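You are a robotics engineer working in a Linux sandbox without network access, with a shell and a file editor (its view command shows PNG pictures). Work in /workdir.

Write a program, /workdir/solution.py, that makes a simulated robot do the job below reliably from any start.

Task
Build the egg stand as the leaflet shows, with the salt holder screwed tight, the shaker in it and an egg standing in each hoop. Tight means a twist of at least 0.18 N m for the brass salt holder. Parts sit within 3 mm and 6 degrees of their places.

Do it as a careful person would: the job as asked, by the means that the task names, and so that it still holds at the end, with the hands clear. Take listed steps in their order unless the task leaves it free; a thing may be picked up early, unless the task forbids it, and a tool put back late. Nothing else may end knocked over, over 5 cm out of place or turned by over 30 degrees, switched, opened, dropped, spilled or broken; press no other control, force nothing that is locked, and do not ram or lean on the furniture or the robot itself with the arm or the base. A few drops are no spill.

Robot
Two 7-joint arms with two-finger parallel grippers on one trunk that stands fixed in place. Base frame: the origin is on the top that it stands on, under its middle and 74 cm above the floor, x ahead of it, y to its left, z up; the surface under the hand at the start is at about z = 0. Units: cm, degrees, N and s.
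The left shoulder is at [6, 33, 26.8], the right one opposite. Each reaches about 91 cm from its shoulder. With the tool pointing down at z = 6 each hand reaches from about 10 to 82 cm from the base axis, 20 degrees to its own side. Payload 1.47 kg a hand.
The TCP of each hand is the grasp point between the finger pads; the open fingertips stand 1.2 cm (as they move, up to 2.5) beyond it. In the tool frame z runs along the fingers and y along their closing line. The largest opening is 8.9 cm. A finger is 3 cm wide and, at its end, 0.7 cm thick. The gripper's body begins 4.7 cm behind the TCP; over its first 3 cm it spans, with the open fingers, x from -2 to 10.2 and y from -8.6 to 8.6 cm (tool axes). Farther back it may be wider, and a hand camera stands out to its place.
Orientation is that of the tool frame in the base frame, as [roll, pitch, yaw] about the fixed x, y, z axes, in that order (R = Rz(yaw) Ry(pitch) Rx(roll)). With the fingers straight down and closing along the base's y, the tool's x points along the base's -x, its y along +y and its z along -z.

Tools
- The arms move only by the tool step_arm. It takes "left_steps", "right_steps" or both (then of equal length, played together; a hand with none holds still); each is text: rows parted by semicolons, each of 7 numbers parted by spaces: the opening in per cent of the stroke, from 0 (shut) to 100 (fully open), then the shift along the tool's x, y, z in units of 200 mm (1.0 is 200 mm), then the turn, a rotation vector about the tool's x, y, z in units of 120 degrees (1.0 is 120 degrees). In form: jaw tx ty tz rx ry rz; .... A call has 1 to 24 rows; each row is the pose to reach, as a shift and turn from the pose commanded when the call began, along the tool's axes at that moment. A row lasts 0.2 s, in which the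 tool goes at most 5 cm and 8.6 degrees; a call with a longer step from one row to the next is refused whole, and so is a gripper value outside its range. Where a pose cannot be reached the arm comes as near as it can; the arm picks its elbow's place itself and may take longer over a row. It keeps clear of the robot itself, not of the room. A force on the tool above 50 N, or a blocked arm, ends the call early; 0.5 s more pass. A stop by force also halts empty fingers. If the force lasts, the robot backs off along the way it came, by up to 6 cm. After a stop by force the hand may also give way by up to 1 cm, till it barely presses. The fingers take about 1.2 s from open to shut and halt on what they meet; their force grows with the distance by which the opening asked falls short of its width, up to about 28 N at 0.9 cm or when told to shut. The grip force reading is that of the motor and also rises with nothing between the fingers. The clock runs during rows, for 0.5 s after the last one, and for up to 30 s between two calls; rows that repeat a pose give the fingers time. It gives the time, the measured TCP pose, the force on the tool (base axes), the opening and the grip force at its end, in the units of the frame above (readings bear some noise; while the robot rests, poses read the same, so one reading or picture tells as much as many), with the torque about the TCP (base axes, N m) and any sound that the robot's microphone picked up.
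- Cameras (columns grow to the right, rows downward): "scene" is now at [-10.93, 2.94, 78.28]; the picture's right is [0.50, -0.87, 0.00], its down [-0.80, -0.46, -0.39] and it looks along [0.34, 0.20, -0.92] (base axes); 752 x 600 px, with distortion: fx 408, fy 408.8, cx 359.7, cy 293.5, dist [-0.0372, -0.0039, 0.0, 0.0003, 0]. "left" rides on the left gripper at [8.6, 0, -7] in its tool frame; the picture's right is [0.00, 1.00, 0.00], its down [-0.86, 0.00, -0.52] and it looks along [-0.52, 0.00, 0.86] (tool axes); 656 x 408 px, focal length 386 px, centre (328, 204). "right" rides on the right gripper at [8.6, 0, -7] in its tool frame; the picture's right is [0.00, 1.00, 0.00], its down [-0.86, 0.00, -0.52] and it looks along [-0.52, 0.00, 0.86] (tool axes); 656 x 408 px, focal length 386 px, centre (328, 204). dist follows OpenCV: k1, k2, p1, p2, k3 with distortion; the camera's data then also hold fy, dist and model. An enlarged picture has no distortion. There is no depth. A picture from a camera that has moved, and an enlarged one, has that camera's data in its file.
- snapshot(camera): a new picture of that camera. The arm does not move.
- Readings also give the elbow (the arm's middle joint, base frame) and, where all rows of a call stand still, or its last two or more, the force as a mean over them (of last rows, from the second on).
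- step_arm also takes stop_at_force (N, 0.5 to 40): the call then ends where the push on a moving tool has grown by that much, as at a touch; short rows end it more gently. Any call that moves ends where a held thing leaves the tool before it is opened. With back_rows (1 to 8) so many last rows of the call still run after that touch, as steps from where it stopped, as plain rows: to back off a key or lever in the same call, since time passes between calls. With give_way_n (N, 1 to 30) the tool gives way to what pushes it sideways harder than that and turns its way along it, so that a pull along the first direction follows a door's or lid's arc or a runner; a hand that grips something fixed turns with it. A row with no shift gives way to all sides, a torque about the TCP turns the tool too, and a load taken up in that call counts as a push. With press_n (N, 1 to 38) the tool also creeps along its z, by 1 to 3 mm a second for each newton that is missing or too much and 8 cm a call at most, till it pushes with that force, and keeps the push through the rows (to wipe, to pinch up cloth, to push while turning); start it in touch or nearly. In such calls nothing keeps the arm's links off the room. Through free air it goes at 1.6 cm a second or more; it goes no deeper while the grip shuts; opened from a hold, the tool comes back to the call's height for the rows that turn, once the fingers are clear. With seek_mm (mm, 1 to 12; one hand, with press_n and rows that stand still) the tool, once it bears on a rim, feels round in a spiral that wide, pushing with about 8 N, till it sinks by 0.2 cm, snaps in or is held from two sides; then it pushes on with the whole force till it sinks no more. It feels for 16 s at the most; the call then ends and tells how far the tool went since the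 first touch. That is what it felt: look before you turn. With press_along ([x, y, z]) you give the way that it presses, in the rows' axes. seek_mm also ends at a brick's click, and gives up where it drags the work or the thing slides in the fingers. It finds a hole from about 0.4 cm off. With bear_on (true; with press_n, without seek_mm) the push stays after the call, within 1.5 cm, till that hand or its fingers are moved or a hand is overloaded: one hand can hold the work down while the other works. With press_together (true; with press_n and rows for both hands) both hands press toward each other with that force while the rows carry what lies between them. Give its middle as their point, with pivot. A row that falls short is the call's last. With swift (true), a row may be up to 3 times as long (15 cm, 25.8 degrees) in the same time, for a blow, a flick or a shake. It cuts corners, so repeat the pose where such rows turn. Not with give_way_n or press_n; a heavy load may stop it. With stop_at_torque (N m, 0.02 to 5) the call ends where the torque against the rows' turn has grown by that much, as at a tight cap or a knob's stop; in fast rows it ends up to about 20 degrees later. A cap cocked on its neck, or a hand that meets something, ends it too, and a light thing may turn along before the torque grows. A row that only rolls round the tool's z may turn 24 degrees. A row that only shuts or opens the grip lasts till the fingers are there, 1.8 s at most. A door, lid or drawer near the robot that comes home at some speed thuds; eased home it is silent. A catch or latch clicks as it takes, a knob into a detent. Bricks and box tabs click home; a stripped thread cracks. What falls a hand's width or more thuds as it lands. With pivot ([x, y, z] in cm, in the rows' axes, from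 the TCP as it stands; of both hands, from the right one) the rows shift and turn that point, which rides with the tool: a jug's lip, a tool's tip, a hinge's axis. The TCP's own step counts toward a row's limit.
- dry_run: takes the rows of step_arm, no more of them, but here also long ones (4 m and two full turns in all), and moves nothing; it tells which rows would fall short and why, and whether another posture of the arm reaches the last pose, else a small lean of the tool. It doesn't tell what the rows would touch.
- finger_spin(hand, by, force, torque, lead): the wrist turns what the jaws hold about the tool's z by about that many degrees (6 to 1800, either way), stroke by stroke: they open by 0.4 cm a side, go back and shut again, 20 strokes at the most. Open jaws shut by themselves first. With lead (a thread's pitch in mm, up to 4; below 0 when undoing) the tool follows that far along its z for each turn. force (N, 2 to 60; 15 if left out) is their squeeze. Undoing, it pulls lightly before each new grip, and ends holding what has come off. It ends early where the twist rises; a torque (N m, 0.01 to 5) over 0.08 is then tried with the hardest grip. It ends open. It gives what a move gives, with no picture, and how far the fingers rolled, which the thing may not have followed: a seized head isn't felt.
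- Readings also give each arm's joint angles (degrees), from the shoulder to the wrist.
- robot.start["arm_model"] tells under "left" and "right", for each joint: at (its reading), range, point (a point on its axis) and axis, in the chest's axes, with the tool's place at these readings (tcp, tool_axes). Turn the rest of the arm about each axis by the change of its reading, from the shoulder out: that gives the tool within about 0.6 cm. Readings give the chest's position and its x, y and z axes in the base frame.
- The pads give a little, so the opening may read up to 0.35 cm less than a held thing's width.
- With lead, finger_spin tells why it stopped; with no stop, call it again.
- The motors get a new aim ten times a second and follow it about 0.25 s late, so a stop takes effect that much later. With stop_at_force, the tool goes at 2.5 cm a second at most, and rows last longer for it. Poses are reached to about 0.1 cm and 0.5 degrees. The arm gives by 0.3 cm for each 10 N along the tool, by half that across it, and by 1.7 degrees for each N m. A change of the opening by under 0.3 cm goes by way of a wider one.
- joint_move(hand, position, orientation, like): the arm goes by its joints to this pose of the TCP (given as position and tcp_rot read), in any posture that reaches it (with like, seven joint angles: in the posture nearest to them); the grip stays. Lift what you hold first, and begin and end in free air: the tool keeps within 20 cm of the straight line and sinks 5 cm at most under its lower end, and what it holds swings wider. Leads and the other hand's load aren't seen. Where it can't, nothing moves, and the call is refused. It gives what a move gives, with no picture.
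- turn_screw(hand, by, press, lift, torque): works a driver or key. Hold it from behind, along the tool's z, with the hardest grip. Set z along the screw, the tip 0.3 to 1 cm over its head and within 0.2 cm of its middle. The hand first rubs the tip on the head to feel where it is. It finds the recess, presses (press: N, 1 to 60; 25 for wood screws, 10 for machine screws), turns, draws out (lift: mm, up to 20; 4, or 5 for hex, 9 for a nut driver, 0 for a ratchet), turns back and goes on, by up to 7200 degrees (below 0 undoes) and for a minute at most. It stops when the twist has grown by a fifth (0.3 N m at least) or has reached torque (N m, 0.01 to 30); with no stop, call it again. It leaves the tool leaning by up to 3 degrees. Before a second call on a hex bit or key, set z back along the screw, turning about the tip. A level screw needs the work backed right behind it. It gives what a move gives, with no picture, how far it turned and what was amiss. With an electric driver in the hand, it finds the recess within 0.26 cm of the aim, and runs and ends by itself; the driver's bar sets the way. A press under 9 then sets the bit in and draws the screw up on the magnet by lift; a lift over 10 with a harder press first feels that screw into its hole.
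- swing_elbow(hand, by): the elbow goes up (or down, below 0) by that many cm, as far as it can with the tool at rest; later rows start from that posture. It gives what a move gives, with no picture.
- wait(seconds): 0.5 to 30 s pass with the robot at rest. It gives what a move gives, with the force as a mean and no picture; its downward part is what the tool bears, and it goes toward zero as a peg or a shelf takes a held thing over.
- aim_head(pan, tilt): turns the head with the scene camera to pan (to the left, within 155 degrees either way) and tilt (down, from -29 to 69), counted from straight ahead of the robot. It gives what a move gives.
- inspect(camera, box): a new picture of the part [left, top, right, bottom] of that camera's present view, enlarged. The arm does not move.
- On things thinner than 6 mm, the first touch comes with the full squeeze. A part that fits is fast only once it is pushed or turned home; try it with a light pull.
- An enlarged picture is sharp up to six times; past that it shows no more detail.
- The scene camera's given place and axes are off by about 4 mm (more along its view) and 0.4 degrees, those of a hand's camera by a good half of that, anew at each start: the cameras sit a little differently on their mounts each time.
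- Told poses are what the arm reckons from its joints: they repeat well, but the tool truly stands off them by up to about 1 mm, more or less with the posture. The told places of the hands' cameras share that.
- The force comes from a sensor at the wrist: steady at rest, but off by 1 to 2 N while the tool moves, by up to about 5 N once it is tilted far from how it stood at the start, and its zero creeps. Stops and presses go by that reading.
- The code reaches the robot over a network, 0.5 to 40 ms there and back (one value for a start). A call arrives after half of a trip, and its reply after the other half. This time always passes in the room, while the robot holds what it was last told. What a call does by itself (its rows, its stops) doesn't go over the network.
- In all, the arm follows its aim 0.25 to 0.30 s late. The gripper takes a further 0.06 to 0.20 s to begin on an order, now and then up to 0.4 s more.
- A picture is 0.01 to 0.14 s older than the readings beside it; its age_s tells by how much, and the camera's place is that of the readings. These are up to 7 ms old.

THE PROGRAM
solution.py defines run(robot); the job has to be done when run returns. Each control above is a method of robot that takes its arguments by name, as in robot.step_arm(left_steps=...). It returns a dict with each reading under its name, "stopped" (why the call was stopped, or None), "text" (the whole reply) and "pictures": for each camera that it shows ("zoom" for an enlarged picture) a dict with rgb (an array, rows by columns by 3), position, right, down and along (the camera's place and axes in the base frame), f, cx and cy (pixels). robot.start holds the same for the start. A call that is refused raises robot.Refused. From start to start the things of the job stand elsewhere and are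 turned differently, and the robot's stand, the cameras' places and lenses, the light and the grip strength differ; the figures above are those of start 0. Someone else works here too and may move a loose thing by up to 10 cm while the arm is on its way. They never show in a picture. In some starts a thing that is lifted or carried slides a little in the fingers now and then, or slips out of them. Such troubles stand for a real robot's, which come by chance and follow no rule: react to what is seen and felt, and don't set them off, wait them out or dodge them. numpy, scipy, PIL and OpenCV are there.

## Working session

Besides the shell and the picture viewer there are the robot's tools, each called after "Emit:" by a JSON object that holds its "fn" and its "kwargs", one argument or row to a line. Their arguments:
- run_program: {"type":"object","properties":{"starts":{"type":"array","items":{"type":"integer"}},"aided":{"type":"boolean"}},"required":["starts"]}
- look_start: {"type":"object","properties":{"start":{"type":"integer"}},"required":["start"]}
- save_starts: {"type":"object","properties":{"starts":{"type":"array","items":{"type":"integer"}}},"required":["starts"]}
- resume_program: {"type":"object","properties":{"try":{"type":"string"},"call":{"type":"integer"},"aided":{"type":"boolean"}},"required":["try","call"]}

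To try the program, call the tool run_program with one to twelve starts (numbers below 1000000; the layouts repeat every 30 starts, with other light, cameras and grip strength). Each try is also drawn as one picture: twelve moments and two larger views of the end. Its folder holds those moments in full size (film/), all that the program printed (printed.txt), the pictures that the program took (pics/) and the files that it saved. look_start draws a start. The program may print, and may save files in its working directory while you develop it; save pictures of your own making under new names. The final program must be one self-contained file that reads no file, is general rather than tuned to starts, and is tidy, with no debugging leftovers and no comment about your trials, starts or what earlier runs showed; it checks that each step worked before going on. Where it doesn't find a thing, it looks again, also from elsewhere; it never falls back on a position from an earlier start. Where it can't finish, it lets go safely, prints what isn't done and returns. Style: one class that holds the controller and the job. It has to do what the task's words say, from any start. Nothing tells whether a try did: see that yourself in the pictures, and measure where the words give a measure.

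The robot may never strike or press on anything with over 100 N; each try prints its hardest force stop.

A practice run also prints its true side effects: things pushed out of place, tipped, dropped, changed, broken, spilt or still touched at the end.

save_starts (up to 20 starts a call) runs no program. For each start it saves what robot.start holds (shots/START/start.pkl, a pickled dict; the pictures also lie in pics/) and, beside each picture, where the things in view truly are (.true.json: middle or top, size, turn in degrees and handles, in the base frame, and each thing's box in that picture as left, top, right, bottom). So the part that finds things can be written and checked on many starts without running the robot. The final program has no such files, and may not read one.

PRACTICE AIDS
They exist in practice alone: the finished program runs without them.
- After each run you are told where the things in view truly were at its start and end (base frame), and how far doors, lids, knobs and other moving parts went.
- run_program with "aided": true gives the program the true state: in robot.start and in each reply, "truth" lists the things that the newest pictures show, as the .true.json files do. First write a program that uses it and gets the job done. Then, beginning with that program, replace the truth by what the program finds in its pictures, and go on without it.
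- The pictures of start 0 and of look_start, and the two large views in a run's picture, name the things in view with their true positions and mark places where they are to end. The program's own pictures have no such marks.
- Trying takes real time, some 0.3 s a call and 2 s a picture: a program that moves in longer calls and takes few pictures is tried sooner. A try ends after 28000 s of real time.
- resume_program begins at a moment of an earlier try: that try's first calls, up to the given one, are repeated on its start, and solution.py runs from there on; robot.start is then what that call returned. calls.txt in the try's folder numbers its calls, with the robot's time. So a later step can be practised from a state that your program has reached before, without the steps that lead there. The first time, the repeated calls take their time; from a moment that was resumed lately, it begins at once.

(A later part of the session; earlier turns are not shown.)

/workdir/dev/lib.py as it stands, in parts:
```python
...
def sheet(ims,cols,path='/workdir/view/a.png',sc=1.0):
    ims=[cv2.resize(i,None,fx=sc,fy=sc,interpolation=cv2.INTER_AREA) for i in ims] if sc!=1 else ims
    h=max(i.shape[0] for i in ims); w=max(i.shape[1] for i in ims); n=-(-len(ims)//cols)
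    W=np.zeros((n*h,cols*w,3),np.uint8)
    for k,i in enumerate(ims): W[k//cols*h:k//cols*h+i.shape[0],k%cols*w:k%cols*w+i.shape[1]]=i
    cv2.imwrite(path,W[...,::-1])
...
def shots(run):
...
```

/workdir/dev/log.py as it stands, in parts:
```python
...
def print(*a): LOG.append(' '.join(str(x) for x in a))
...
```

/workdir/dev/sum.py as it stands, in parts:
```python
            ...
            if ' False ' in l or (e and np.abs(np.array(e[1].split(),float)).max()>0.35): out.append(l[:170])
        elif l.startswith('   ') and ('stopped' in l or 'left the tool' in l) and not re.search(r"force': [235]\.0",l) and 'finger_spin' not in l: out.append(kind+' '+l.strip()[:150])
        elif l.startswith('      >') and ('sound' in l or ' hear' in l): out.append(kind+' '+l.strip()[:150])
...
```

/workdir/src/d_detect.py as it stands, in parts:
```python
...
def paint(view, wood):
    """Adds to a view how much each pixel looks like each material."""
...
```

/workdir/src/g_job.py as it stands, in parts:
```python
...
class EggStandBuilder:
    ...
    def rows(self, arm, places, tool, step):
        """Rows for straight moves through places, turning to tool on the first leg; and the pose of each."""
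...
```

```bash
cd /workdir; sed -i "s/and 'finger_spin' not in l: out/and 'finger_spin' not in l and 'fingers rolled' not in l: out/" dev/sum.py; N=10 python3 dev/sum.py 016
```

```text
== 016_start10 end t 773.1 cpu 86.431146696 roll 1450.0 tilts [0, 1, 2, 3, 3, 1] other 0 noway 0
   black stem 122 t241 step_arm r {'stop_at_force': 6.0} p[40.1, 27.5, 17.18] F[0.1, -0.5, 0.4] M[-0.01, 0.02, -0.01] w2.23 g16.4 stopped in row 16 (right hand): th
   HEIGHT black stem [40.12 27.39 14.8 ] tilt 0.2 err [ 0.02 -0.11 -0.3 ] truetilt 1 moved [0. 0. 0.02]
   black stem 126 t245 step_arm r {'stop_at_force': 7.5} p[40.11, 27.52, 17.16] F[0.1, -0.6, 0.9] M[0.0, 0.02, 0.0] w2.23 g16.0 stopped in row 7 (right hand): the f
   HEIGHT black stem [40.14 27.39 14.77] tilt 0.1 err [-0.06 -0.01 -0.23] truetilt 1 moved [-0. -0. -0.01]
   HEIGHT black stem [40.08 27.43 14.79] tilt 0.3 err [-0.02 -0.07 -0.31] truetilt 2 moved [ 0. -0. 0.]
   Setback: the fingers did not close on the holder.
   LOOK AGAIN [17.75 2.86 1.7 ] call 153
   241 DRY right hand would fall short: row 4, 5 (row 4: the arm would meet the robot's body; short by 0.8 cm and 0.0 degrees; no clear posture reaches the last pose from he
   245 DRY right hand would fall short: row 4, 5 (row 4: the arm would meet the robot's body; short by 1.4 cm and 0.0 degrees; no clear posture reaches the last pose from he
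   276 DRY right hand would fall short: row 4, 5 (row 4: the arm would meet the robot's body; short by 2.6 cm and 0.0 degrees; no clear posture reaches the last pose from he
== 016_start12 end t 679.3 cpu 76.923264389 roll 1450.0 tilts [1, 1, 2, 1, 1, 2] other 0 noway 0
   Setback: the carrier can't be taken where it was seen.
   LOOK AGAIN [ 39.82 -39. 0.82] call 67
   SIGHT refuted shaker [29.88 -1.03 3.17] tilt 0.0 err [ 6.48 -4.13 -0.03] truetilt 0
   Setback: the shaker is not where it was seen.
   LOOK AGAIN [29.88 -1.03 3.17] call 160
   REVIEW-BAD 3 shaker [ 36.66 -11.93 16.73] tilt 0.9 err [ 13.26 -15.03 13.53] truetilt 0 sup 0.28 score 0.00
   grip egg [ 44.94 -14.18 14.13] tilt 0.1 err [ 0.04 0.02 -0.07] truetilt 0 moved [-0.27 0.02 0.09] turned 0.0 True
   grip egg [43.85 -3.02 14. ] tilt 0.1 err [ 0.15 -0.02 -0. ] truetilt 2 moved [0.61 0.12 0.06] turned 0.0 True
   grip egg [ 25.35 -13.31 14.16] tilt 0.2 err [ 0.05 -0.11 0.06] truetilt 1 moved [ 0.4 -0.13 0.05] turned 0.1 True
   REVIEW-BAD 1 egg [ 30.39 -12.06 7.74] tilt 1.6 err [-0.01 -0.16 0.04] truetilt 1 sup 0.92 score 0.19
== 016_start13 end t 729.6 cpu 78.471366051 roll 1450.0 tilts [0, 0, 1, 1, 1, 3] other 0 noway 2
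   REVIEW-BAD 1 brass stem [33.49 27.63 3.67] tilt 0.0 err [-0.11 -0.07 -0.23] truetilt 0 sup 0.88 score 0.33
   PICK egg [20.35 31.3 -0.02] right cost 7.4 tilt 30 yaw -100 cpu 1.8 call 313
   PICK egg [20.35 31.3 -0.02] right cost 6.5 tilt 60 yaw -115 cpu 0.9 call 317
   324 DRY right hand would fall short: row 3, 4, 5 (row 3: the arm would meet the robot's body; short by 0.4 cm and 0.0 degrees; no clear posture reaches the last pose from
== 016_start14 end t 707.4 cpu 79.009308447 roll 1460.0 tilts [0, 0, 2, 0, 2, 1] other 0 noway 1
   holder 144 t263 step_arm l {'stop_at_force': 3.75} p[37.68, 6.87, 16.4] F[0.2, -0.5, 0.1] M[0.08, 0.08, -0.01] w4.04 g21.0 stopped in row 8 (left hand): the 
   278 REFUSED joint_move it found no way there; nothing moved [ 30. 48. 70. 64. -23. 73. -48.] [23. 32. 34.] from [-18.1, 21.4, 32.7, 79.0, -11.0, 81.9, 20.7] [62.93, -
   292 REFUSED joint_move it found no way there; nothing moved [ 73. 49. 0. 52. -21. 99. -46.] [33. 21. 19.] from [53.5, 61.0, 31.9, 55.4, -0.3, 54.5, 113.9] [24.33, 40
   293 REFUSED joint_move it found no way there; nothing moved [ 68. 53. 0. 50. -17. 101. -36.] [35. 18. 16.] from [53.5, 61.0, 31.9, 55.4, -0.3, 54.5, 113.9] [24.33, 40
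   STUDY egg [35.76 36.24 3.53] tilt 3.3 err [-0.04 0.04 0.03] truetilt 3 score 0.92
   sight False egg [35.76 36.24 3.53] tilt 3.3 err [-0.04 0.04 0.03] truetilt 3 sup 0.95 score 0.92
== 016_start15 end t 934.7 cpu 121.037837673 roll 1450.0 tilts [1, 0, 2, 3, 1, 2] other 0 noway 2
   PICK brass stem [ 9.89 -54.62 -0. ] right cost 9.0 tilt 15 yaw -49 cpu 3.6 call 40
   CARRY None tilt 15 yaw -49 call 57
   CARRY [ 45.25 -52.5 0. ] table tilt 15 yaw 30 call 60
   SIGHT refuted brass stem [ 45.24 -52.56 1.7 ] tilt 0.0 err [0.04 0.04 0. ] truetilt 0
   Setback: the brass stem is not where it was seen.
   LOOK AGAIN [ 45.24 -52.56 1.7 ] call 75
   SIGHT refuted brass stem [ 45.2 -52.53 1.72] tilt 0.0 err [0. 0.07 0.02] truetilt 0
   Setback: the brass stem is not where it was seen.
   LOOK AGAIN [ 45.2 -52.53 1.72] call 85
   SIGHT refuted brass stem [ 45.2 -52.54 1.71] tilt 0.0 err [-0. 0.06 0.01] truetilt 0
== 016_start16 end t 725.8 cpu 75.629840861 roll 1450.0 tilts [1, 0, 3, 1, 0, 0] other 0 noway 0
   REVIEW-BAD 1 brass stem [37.83 5.2 3.8 ] tilt 0.0 err [-0.07 0.2 -0.1 ] truetilt 0 sup 0.89 score 0.24
   review 3 brass stem [37.87 5.18 3.86] tilt 0.0 err [-0.03 0.18 -0.04] truetilt 0 sup 0.84 score 0.49
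   PICK holder [ 8.17 -21.62 -0. ] left cost 6.7 tilt 45 yaw 35 cpu 2.1 call 130
   CARRY [ 30. -17.25 0. ] table tilt 45 yaw 60 call 141
   holder 174 t312 step_arm l {'stop_at_force': 3.75} p[37.93, 5.21, 16.33] F[-2.2, 0.5, 0.7] M[0.04, -0.05, 0.0] w4.07 g27.5 stopped in row 5 (left hand): the 
   STUDY egg [25.06 19.74 3.51] tilt 0.6 err [-0.14 0.14 0.01] truetilt 0 score 0.92
   sight False egg [25.06 19.74 3.51] tilt 0.6 err [-0.14 0.14 0.01] truetilt 0 sup 0.94 score 0.92
== 016_start17 end t 1518.3 cpu 204.149279405 roll 1466.0 tilts [1, 1, 1, 0, 2, 3] other 0 noway 23
   stand foot [38.89 27.82 6.47] tilt 0.0 err [ 5.49 1.82 -0.03] truetilt 0 yaw -0.0 False []
   Setback: the stand is not where it was.
   LOOK AGAIN [38.89 27.82 0.03] call 58
   stand foot [38.89 27.82 6.47] tilt 0.0 err [ 5.49 1.82 -0.03] truetilt 0 yaw -0.0 False []
   review 1 brass stem [33.46 26.04 3.82] tilt 0.0 err [-0.04 0.04 -0.08] truetilt 0 sup 0.90 score 0.55
   black stem 129 t244 step_arm r {'stop_at_force': 6.0} p[33.27, 26.15, 17.11] F[-0.3, 0.0, 0.0] M[0.0, -0.04, 0.01] w2.24 g15.7 stopped in row 16 (right hand): th
   REVIEW-BAD 1 egg [34.31 32.11 7.71] tilt 4.4 err [0.01 0.11 0.01] truetilt 4 sup 0.83 score 0.89
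   REVIEW-BAD 3 egg [34.3 32.09 7.7 ] tilt 4.5 err [-0. 0.09 0. ] truetilt 4 sup 0.94 score 0.96
   PICK egg [34.51 32.15 4.86] left cost 7.0 tilt -30 yaw -89 cpu 2.5 call 302
   REVIEW-BAD 1 egg [34.44 32.11 7.77] tilt 1.8 err [0.04 0.11 0.07] truetilt 1 sup 0.75 score 0.83
== 016_start18 end t 871.8 cpu 92.664669365 roll 1466.0 tilts [2, 3, 1, 2, 2, 1] other 0 noway 0
   HEIGHT brass stem [39.15 -1.54 4.41] tilt 0.3 err [-0.15 0.06 -0.09] truetilt 0 moved [-0.02 0. 0.03]
   brass stem 65 t149 step_arm l {'stop_at_force': 6.25} p[39.78, -1.47, 6.27] F[2.0, 1.4, 0.3] M[-0.06, 0.06, 0.02] w2.12 g16.5 stopped in row 7 (left hand): the f
   HEIGHT brass stem [39.11 -1.56 4.41] tilt 0.4 err [-0.19 0.04 -0.09] truetilt 0 moved [ 0. 0. -0.01]
   brass stem 69 t152 step_arm l {'stop_at_force': 7.5} p[39.77, -1.45, 6.27] F[2.2, 1.7, 0.4] M[-0.05, 0.1, 0.02] w2.12 g16.8 stopped in row 5 (left hand): the for
   HEIGHT brass stem [39.12 -1.55 4.41] tilt 0.1 err [-0.18 0.05 -0.09] truetilt 0 moved [-0. 0. 0.]
   brass stem 73 t158 step_arm l {'stop_at_force': 8.75} p[39.79, -1.49, 5.71] F[1.5, 1.7, 0.8] M[-0.05, 0.11, 0.01] w2.12 g16.5 stopped in row 14 (left hand): the 
   CARRY [ 30. -18.25 0. ] table tilt 30 yaw 67 call 139
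   grip egg [35.96 7.67 14.13] tilt 0.1 err [-0.14 -0.03 -0.17] truetilt 1 moved [-0.28 0.08 0.06] turned 0.0 True
   STUDY egg [25.48 9.91 2.14] tilt 86.1 err [-0.22 0.01 -0.06] truetilt 85 score 0.67
   REVIEW-BAD 1 egg [44.02 -5.18 7.6 ] tilt 5.1 err [-0.28 0.12 -0.1 ] truetilt 5 sup 0.92 score 0.93
== 016_start4 end t 886.5 cpu 93.124659638 roll 1599.0 tilts [0, 4, 0, 1, 3, 0] other 0 noway 1
   review 1 brass stem [35.1 17.57 3.74] tilt 0.0 err [ 0.1 0.07 -0.16] truetilt 0 sup 0.85 score 0.54
   grip carrier [35.21 17.56 13.81] tilt 0.0 err [ 0.11 0.06 -0.09] truetilt 0 moved [ 0.09 -0.04 0.49] turned 0.2 True
   grip egg [38.5 9.27 13.92] tilt 0.1 err [ 0.1 0.07 -0.08] truetilt 1 moved [-0.66 0.05 0.15] turned 0.0 True
   REVIEW-BAD 1 egg [28.99 16.85 7.73] tilt 2.0 err [0.09 0.05 0.03] truetilt 1 sup 0.92 score 0.19
   review 3 egg [28.94 16.79 7.7 ] tilt 1.4 err [ 0.04 -0.01 0. ] truetilt 1 sup 0.97 score 0.54
   grip egg [32.21 6.65 13.83] tilt 0.1 err [ 0.21 0.05 -0.17] truetilt 1 moved [-0.57 0.16 0.15] turned 0.0 True
   grip egg [37.79 23.3 8.47] tilt 0.2 err [-0.11 0. -0.23] truetilt 1 moved [0.3 0.01 0.5 ] turned 0.1 True
   REVIEW-BAD 1 egg [37.52 23.26 7.72] tilt 4.9 err [ 0.12 -0.04 0.02] truetilt 7 sup 0.90 score 0.92
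   REVIEW-BAD 3 egg [37.46 23.23 7.68] tilt 6.8 err [ 0.06 -0.07 -0.02] truetilt 7 sup 0.91 score 0.81
   PICK egg [ 5.02 42.99 0.02] left cost 8.9 tilt 60 yaw 82 cpu 1.5 call 346
== 016_start6 end t 777.1 cpu 95.831541195 roll 1441.0 tilts [1, 2, 2, 2, 0, 2] other 0 noway 2
   REVIEW-BAD 1 brass stem [34.45 26.66 3.75] tilt 0.0 err [ 0.25 0.06 -0.15] truetilt 0 sup 0.89 score 0.31
   grip carrier [35.72 26.46 16.67] tilt 0.3 err [ 0.22 0.06 -0.03] truetilt 0 moved [ 0.33 -0.13 0.02] turned 0.1 True
   STUDY black stem [26.55 8.94 2.23] tilt 1.3 err [ 0.15 0.04 -0.07] truetilt 0 score 0.68
   sight False black stem [26.55 8.94 2.23] tilt 1.3 err [ 0.15 0.04 -0.07] truetilt 0 sup 0.58 score 0.68
   SIGHT refuted black stem [32.47 49.72 2.3 ] tilt 0.0 err [ 6.07 40.82 -0. ] truetilt 0
   Setback: the black stem is not where it was seen.
   LOOK AGAIN [32.47 49.72 2.3 ] call 114
   holder 175 t320 step_arm r {'stop_at_force': 3.75} p[34.29, 26.62, 16.44] F[-0.5, -1.4, 0.6] M[-0.08, -0.08, 0.01] w4.04 g26.3 stopped in row 6 (right hand):
   grip egg [35.24 17.27 14.09] tilt 0.1 err [ 0.14 0.07 -0.01] truetilt 0 moved [ 0.04 -0.17 0.3 ] turned 0.0 True
   PICK egg [17.1 42.83 -0.01] left cost 9.0 tilt 60 yaw 88 cpu 3.2 call 338
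== 016_start8 end t 805.6 cpu 100.318355239 roll 1457.0 tilts [1, 1, 0, 0, 1, 1] other 0 noway 8
   Setback: the carrier slipped out of the fingers.
   LOOK AGAIN [45.47 14.17 18.9 ] call 76
   carrier 77 t163 joint_move l p[45.65, 14.07, 22.34] F[0.5, -0.1, 0.2] M[0.0, 0.07, 0.02] w1.61 g0.0 stopped (left hand): the held thing left the tool; the co
   REVIEW-BAD 3 carrier [37.26 17.94 6.66] tilt 0.0 err [-5.04 11.74 5.26] truetilt 4 sup 0.15 score 0.17
   STUDY carrier [42.18 6.26 1.39] tilt 3.7 err [-0.12 0.06 -0.01] truetilt 4 score 0.87
   sight False carrier [42.18 6.26 1.39] tilt 3.7 err [-0.12 0.06 -0.01] truetilt 4 sup 0.89 score 0.87
   grip carrier [37.35 18.17 16.17] tilt 0.6 err [-0.15 0.07 0.07] truetilt 0 moved [0.22 0.09 0.53] turned 0.6 True
   holder 170 t304 step_arm l {'stop_at_force': 3.75} p[37.46, 18.07, 16.32] F[-0.7, 0.7, 0.6] M[-0.02, 0.05, 0.04] w4.07 g26.8 stopped in row 6 (left hand): th
   Setback: the fingers did not close on the shaker.
   LOOK AGAIN [18.5 33.1 3.16] call 190
== 016_start9 end t 1129.7 cpu 137.969685042 roll 1449.0 tilts [3, 2, 1, 1, 3, 2] other 0 noway 4
   review 1 brass stem [28.62 13.99 3.71] tilt 0.0 err [-0.18 0.09 -0.19] truetilt 0 sup 0.88 score 0.49
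   black stem 110 t212 step_arm l {'stop_at_force': 6.0} p[29.34, 13.56, 17.23] F[-0.2, 0.4, 0.3] M[-0.01, 0.06, 0.0] w2.28 g17.8 stopped in row 10 (left hand): the
   PICK holder [ 7.47 -21.18 0. ] left cost 6.7 tilt -30 yaw -148 cpu 1.9 call 121
   CARRY [ 30. -18.75 0. ] table tilt -30 yaw -104 call 132
   holder 152 t275 step_arm l p[30.08, -18.6, 11.84] F[-0.2, 0.7, -0.1] M[-0.09, -0.02, -0.01] w3.32 g0.0 stopped in row 4 (left hand): the held thing left the
   Setback: the holder slipped out of the fingers.
   LOOK AGAIN [ 30.06 -18.59 7.92] call 152
   STUDY holder [ 30.3 -20.94 1.92] tilt 55.4 err [-0.1 -0.14 0.02] truetilt 56 score 0.67
   sight False holder [ 30.3 -20.94 1.92] tilt 55.4 err [-0.1 -0.14 0.02] truetilt 56 sup 0.70 score 0.67
   PICK holder [ 30.16 -19.46 0.9 ] right cost 9.4 tilt 15 yaw -85 cpu 0.7 call 194
```

```bash
cd /workdir && cat > dev/f.sh <<'E'
awk -v a=$2 -v b=$3 '/^   [0-9]/{n=$1} /call [0-9]+$/{n=$NF} n>=a && n<=b' /workdir/runs/$1/log.txt | sed -e 's/stopped in row/STOP/; s/(.* hand): the force on.*//; s/stop_at_force/f/; s/step_arm//; s/ M\[[^]]*\]//; s/ truetilt/ tt/' | tr -s ' ' | cut -c1-${W:-170}
E
chmod +x dev/f.sh; python3 - <<'E'
import glob,re,numpy as np
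for d in sorted(glob.glob('/workdir/runs/01[346]*')):
    L=open(d+'/log.txt').read().split('\n'); kind=None; rows=[]; tilt=None
    for l in L:
        if l.startswith('PICK'):
            if kind=='brass stem' and 'carrier' in l: break
            kind=l.split('[')[0][5:].strip()
        if kind=='brass stem':
            if l.startswith('CARRY'): tilt=re.search(r'tilt (-?\d+)',l)[1]; rows=[]; z0=None
            m=re.search(r'p\[(.*?)\]',l)
            if m and 'wait' in l and tilt and z0 is None: z0=float(m[1].split(',')[2])-13.47
            if m and 'stopped' in l and tilt and z0: rows.append(f"{float(m[1].split(',')[2])-z0:.2f}")
    print(d[-11:],'tilt',tilt,'stops at underside',*rows)
E
```

```text
013_start11 tilt 30 stops at underside -20.71
013_start22 tilt 30 stops at underside -19.11 -19.26 -20.30 -20.34 -20.34 -20.52
/014_start0 tilt -30 stops at underside 2.28
/014_start1 tilt -30 stops at underside 2.15
/014_start2 tilt 30 stops at underside 2.10
/014_start3 tilt -30 stops at underside 2.83 2.76 2.28
/014_start5 tilt 45 stops at underside 12.87 12.84 11.49 11.45 2.04
/014_start7 tilt -30 stops at underside 2.28
016_start10 tilt 60 stops at underside 2.04
016_start12 tilt 30 stops at underside 2.23
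016_start13 tilt -30 stops at underside 2.18
016_start14 tilt -30 stops at underside 2.17
016_start15 tilt -30 stops at underside 2.35
016_start16 tilt -30 stops at underside 2.15
016_start17 tilt 60 stops at underside 1.98
016_start18 tilt 30 stops at underside 2.78 2.77 2.77 2.21
/016_start4 tilt -30 stops at underside 2.13
/016_start6 tilt -30 stops at underside 2.15
/016_start8 tilt -30 stops at underside 2.21
/016_start9 tilt -30 stops at underside 2.18
```

```bash
cd /workdir && grep -v '^   ' runs/016_start15/log.txt | sed -n 3,34p | tr -s ' ' | cut -c1-200 | grep -v -e ^stand -e ^grip; echo; dev/f.sh 016_start10 119 131; dev/f.sh 016_start10 143 153; echo; dev/f.sh 016_start8 183 190;  rm -f view/a.png; python3 - <<'E'
exec(open('/workdir/dev/lib.py').read())
ims=[]
for run,ns in (('016_start15',[75,85]),('016_start12',[]),):
  for v in shots(run):
    if v.d.n in ns:
        paint(v,v.d.wood); ims+= [v.rgb,(np.stack([v.colours[k] for k in('brass','table','steel')],-1)*255).astype(np.uint8)]
sheet(ims,2,sc=0.7)
E
```

```text
calib left [-0.08 -0.01 -0.44 0.04 -0.08 -0.03] None foot [ 31.93 -15.91 6.53] tilt 0.0 err [ 0.13 -0.11 0.03] truetilt 0
noted carri 36,-44 0.97 | shake 48,12 0.96 | black 19,-17 0.93 | brass 10,-55 0.92 | egg 9,-19 0.89 | egg 8,9 0.85 | egg 0,-9 0.84 | holde 32,-31 0.78 | egg 42,0 0.75 | egg 18,21 0.73 | egg 31,18 0.72
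PICK brass stem [ 9.89 -54.62 -0. ] right cost 9.0 tilt 15 yaw -49 q [-72. -25. 0. 159. -7. 60. 161.] cpu 3.6 call 40
sight True brass stem [ 10.1 -54.51 1.7 ] tilt 0.0 err [0.1 0.09 0. ] truetilt 0 sup 0.97 score 0.91
CARRY None tilt 15 yaw -49 call 57
CARRY [ 45.25 -52.5 0. ] table tilt 15 yaw 30 call 60
PICK brass stem [ 45.24 -52.56 0. ] right cost 3.0 tilt -30 yaw -165 q [-16. 28. 0. 98. -15. 81. -25.] cpu 1.2 call 70
SIGHT refuted brass stem [ 45.24 -52.56 1.7 ] tilt 0.0 err [0.04 0.04 0. ] truetilt 0
Setback: the brass stem is not where it was seen.
LOOK AGAIN [ 45.24 -52.56 1.7 ] call 75
noted carri 36,-44 0.97 | shake 48,12 0.96 | black 19,-17 0.93 | egg 9,-19 0.89 | egg 8,9 0.85 | egg 0,-9 0.84 | holde 32,-31 0.78 | egg 42,0 0.75 | egg 18,21 0.73 | egg 31,18 0.72 | brass 45,-53 0.71
PICK brass stem [ 45.2 -52.53 0.02] right cost 2.9 tilt -30 yaw -171 q [-17. 30. 0. 95. -13. 83. -21.] cpu 0.9 call 82
SIGHT refuted brass stem [ 45.2 -52.53 1.72] tilt 0.0 err [0. 0.07 0.02] truetilt 0
Setback: the brass stem is not where it was seen.
LOOK AGAIN [ 45.2 -52.53 1.72] call 85
noted carri 36,-44 0.97 | shake 48,12 0.96 | black 19,-17 0.93 | egg 9,-19 0.89 | egg 8,9 0.85 | egg 0,-9 0.84 | holde 32,-31 0.78 | egg 42,0 0.75 | egg 18,21 0.73 | egg 31,18 0.72 | brass 45,-53 0.58
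PICK brass stem [ 45.2 -52.54 0.01] right cost 2.9 tilt -30 yaw -172 q [-17. 30. 0. 95. -12. 83. -21.] cpu 1.1 call 91
SIGHT refuted brass stem [ 45.2 -52.54 1.71] tilt 0.0 err [-0. 0.06 0.01] truetilt 0
Setback: the brass stem is not where it was seen.
LOOK AGAIN [ 45.2 -52.54 1.71] call 95
noted carri 36,-44 0.97 | shake 48,12 0.96 | black 19,-17 0.93 | egg 9,-19 0.89 | egg 8,9 0.85 | egg 0,-9 0.84 | holde 32,-31 0.78 | egg 42,0 0.75 | egg 18,21 0.73 | egg 31,18 0.72
noted carri 36,-44 0.99 | shake 48,12 0.92 | egg 0,-9 0.90 | egg 9,-19 0.89 | egg 8,9 0.86 | black 19,-17 0.83 | holde 32,-31 0.76 | egg 42,0 0.75 | egg 18,21 0.71 | egg 31,18 0.68 | brass 45,-53 0.46
PICK brass stem [ 45.26 -52.75 -0. ] right cost 3.3 tilt -30 yaw -179 q [-19. 32. 0. 92. -10. 85. -17.] cpu 0.9 call 125
sight True brass stem [ 45.21 -52.57 1.71] tilt 0.0 err [0.01 0.03 0.01] truetilt 0 sup 0.95 score 0.65
CARRY [ 31.83 -15.88 2.37] tilt -30 yaw -165 call 143

 120 t236 r {'f': 5.0} p[40.11, 27.51, 18.16] F[0.2, 0.2, 0.1] w2.23 g16.3 
 121 t237 wait r {'seconds': 0.5} p[40.11, 27.52, 18.17] F[0.19, 0.15, 0.19] w2.23 g16.6 
 122 t241 r {'f': 6.0} p[40.1, 27.5, 17.18] F[0.1, -0.5, 0.4] w2.23 g16.4 STOP 16 
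 123 t242 wait r {'seconds': 0.5} p[40.1, 27.53, 17.2] F[0.24, -0.33, 0.33] w2.23 g16.8 
HEIGHT black stem [40.12 27.39 14.8 ] tilt 0.2 err [ 0.02 -0.11 -0.3 ] tt 1 moved [0. 0. 0.02]
 125 t243 r {'f': 10.0} p[40.09, 27.57, 17.3] F[0.1, -0.1, 0.2] w2.23 g16.1 
 126 t245 r {'f': 7.5} p[40.11, 27.52, 17.16] F[0.1, -0.6, 0.9] w2.23 g16.0 STOP 7 
 127 t246 wait r {'seconds': 0.5} p[40.12, 27.53, 17.16] F[0.23, -0.55, 0.6] w2.23 g16.2 
HEIGHT black stem [40.14 27.39 14.77] tilt 0.1 err [-0.06 -0.01 -0.23] tt 1 moved [-0. -0. -0.01]
 129 t247 r {'f': 10.0} p[39.97, 27.57, 17.27] F[0.2, -0.2, 0.6] w2.23 g15.5 
 130 t249 r {'f': 9.0} p[40.03, 27.57, 17.2] F[-1.1, -2.4, 6.6] w2.23 g16.3 
 131 t250 wait r {'seconds': 0.5} p[40.05, 27.56, 17.18] F[-0.71, -2.26, 6.44] w2.23 g16.3 
HEIGHT black stem [40.08 27.43 14.79] tilt 0.3 err [-0.02 -0.07 -0.31] tt 2 moved [ 0. -0. 0.]
 147 t271 r p[17.74, 2.88, 11.73] F[0.2, -0.1, 0.3] w5.69 g0.1 
 148 t274 r {'f': 5.0} p[17.76, 2.87, 5.31] F[0.0, 0.0, 0.5] w5.69 g0.2 
 149 t275 r {'f': 5.0} p[17.74, 2.85, 3.73] F[0.3, 0.2, 0.6] w5.69 g0.1 
 150 t277 r p[17.74, 2.85, 3.72] F[0.15, 0.18, 0.52] w3.28 g0.0 
 151 t279 r p[17.74, 2.86, 3.81] F[0.2, 0.17, 0.5] w5.69 g0.1 
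Setback: the fingers did not close on the holder.
 152 t279 r p[17.76, 2.88, 5.28] F[0.1, 0.2, 0.2] w5.69 g0.0 
 153 t281 r p[17.75, 2.86, 11.81] F[0.1, 0.1, 0.3] w5.69 g0.1 
LOOK AGAIN [17.75 2.86 1.7 ] call 153
noted egg 34,41 0.93 | shake 22,16 0.90 | egg 16,34 0.88 | egg 27,24 0.77 | egg 10,49 0.76 | holde 14,12 0.70 | egg 34,68 0.64 | egg 49,53 0.48

 184 t434 l p[27.78, 33.69, 11.23] F[1.7, 1.2, -0.1] w4.8 g0.0 
 185 t439 l {'f': 5.0} p[19.74, 33.19, 6.57] F[1.4, 0.6, -0.2] w4.8 g0.1 
 186 t440 l {'f': 5.0} p[19.72, 33.11, 5.0] F[1.2, 0.8, 0.0] w4.8 g0.0 
 187 t442 l p[19.73, 33.11, 5.0] F[1.29, 0.88, -0.22] w2.6 g0.2 
 188 t443 l p[19.73, 33.11, 5.0] F[1.36, 0.81, -0.24] w4.8 g0.0 
Setback: the fingers did not close on the shaker.
 189 t444 l p[19.77, 33.12, 6.57] F[1.5, 0.7, -0.3] w4.8 g0.0 
 190 t446 l p[27.78, 33.65, 11.17] F[1.8, 1.0, 0.2] w4.8 g0.0 
LOOK AGAIN [18.5 33.1 3.16] call 190
noted egg 39,31 0.98 | egg 28,38 0.97 | egg 26,28 0.96 | egg 8,57 0.92 | egg 12,12 0.91 | egg 40,48 0.90 | shake 15,24 0.90
```

```bash
cd /workdir && ls && wc -l src/*.py && ls runs | tail -30 && cat dev/f.sh && cat dev/t8.py
```

```text
dev
pics
runs
shots
solution.py
src
start0
view
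   60 src/a_head.py
  102 src/b_shapes.py
  206 src/c_vision.py
  305 src/d_detect.py
  255 src/e_motion.py
  255 src/g_job.py
  250 src/h_look.py
  367 src/i_work.py
 1800 total
008_start42
009_start11
009_start22
010_start41
010_start50
010_start53
011_start11
012_start11
012_start22
013_start11
013_start22
014_start0
014_start1
014_start2
014_start3
014_start5
014_start7
015_start2
016_start10
016_start12
016_start13
016_start14
016_start15
016_start16
016_start17
016_start18
016_start4
016_start6
016_start8
016_start9
awk -v a=$2 -v b=$3 '/^   [0-9]/{n=$1} /call [0-9]+$/{n=$NF} n>=a && n<=b' /workdir/runs/$1/log.txt | sed -e 's/stopped in row/STOP/; s/(.* hand): the force on.*//; s/stop_at_force/f/; s/step_arm//; s/ M\[[^]]*\]//; s/ truetilt/ tt/' | tr -s ' ' | cut -c1-${W:-170}
exec(open('/workdir/dev/lib.py').read())
V=shots(sys.argv[1]); ns=[int(a) for a in sys.argv[2:]]
ims=[]
for v in V:
    if v.d.n in ns:
        im=(255*(v.rgb/255)**0.75).astype(np.uint8); cv2.putText(im,f'{v.d.n} {v.d.by}',(5,20),0,0.6,(255,0,0),2); ims.append(im)
if not ims: print([(v.d.n,v.d.by) for v in V])
else: sheet(ims,2)
```

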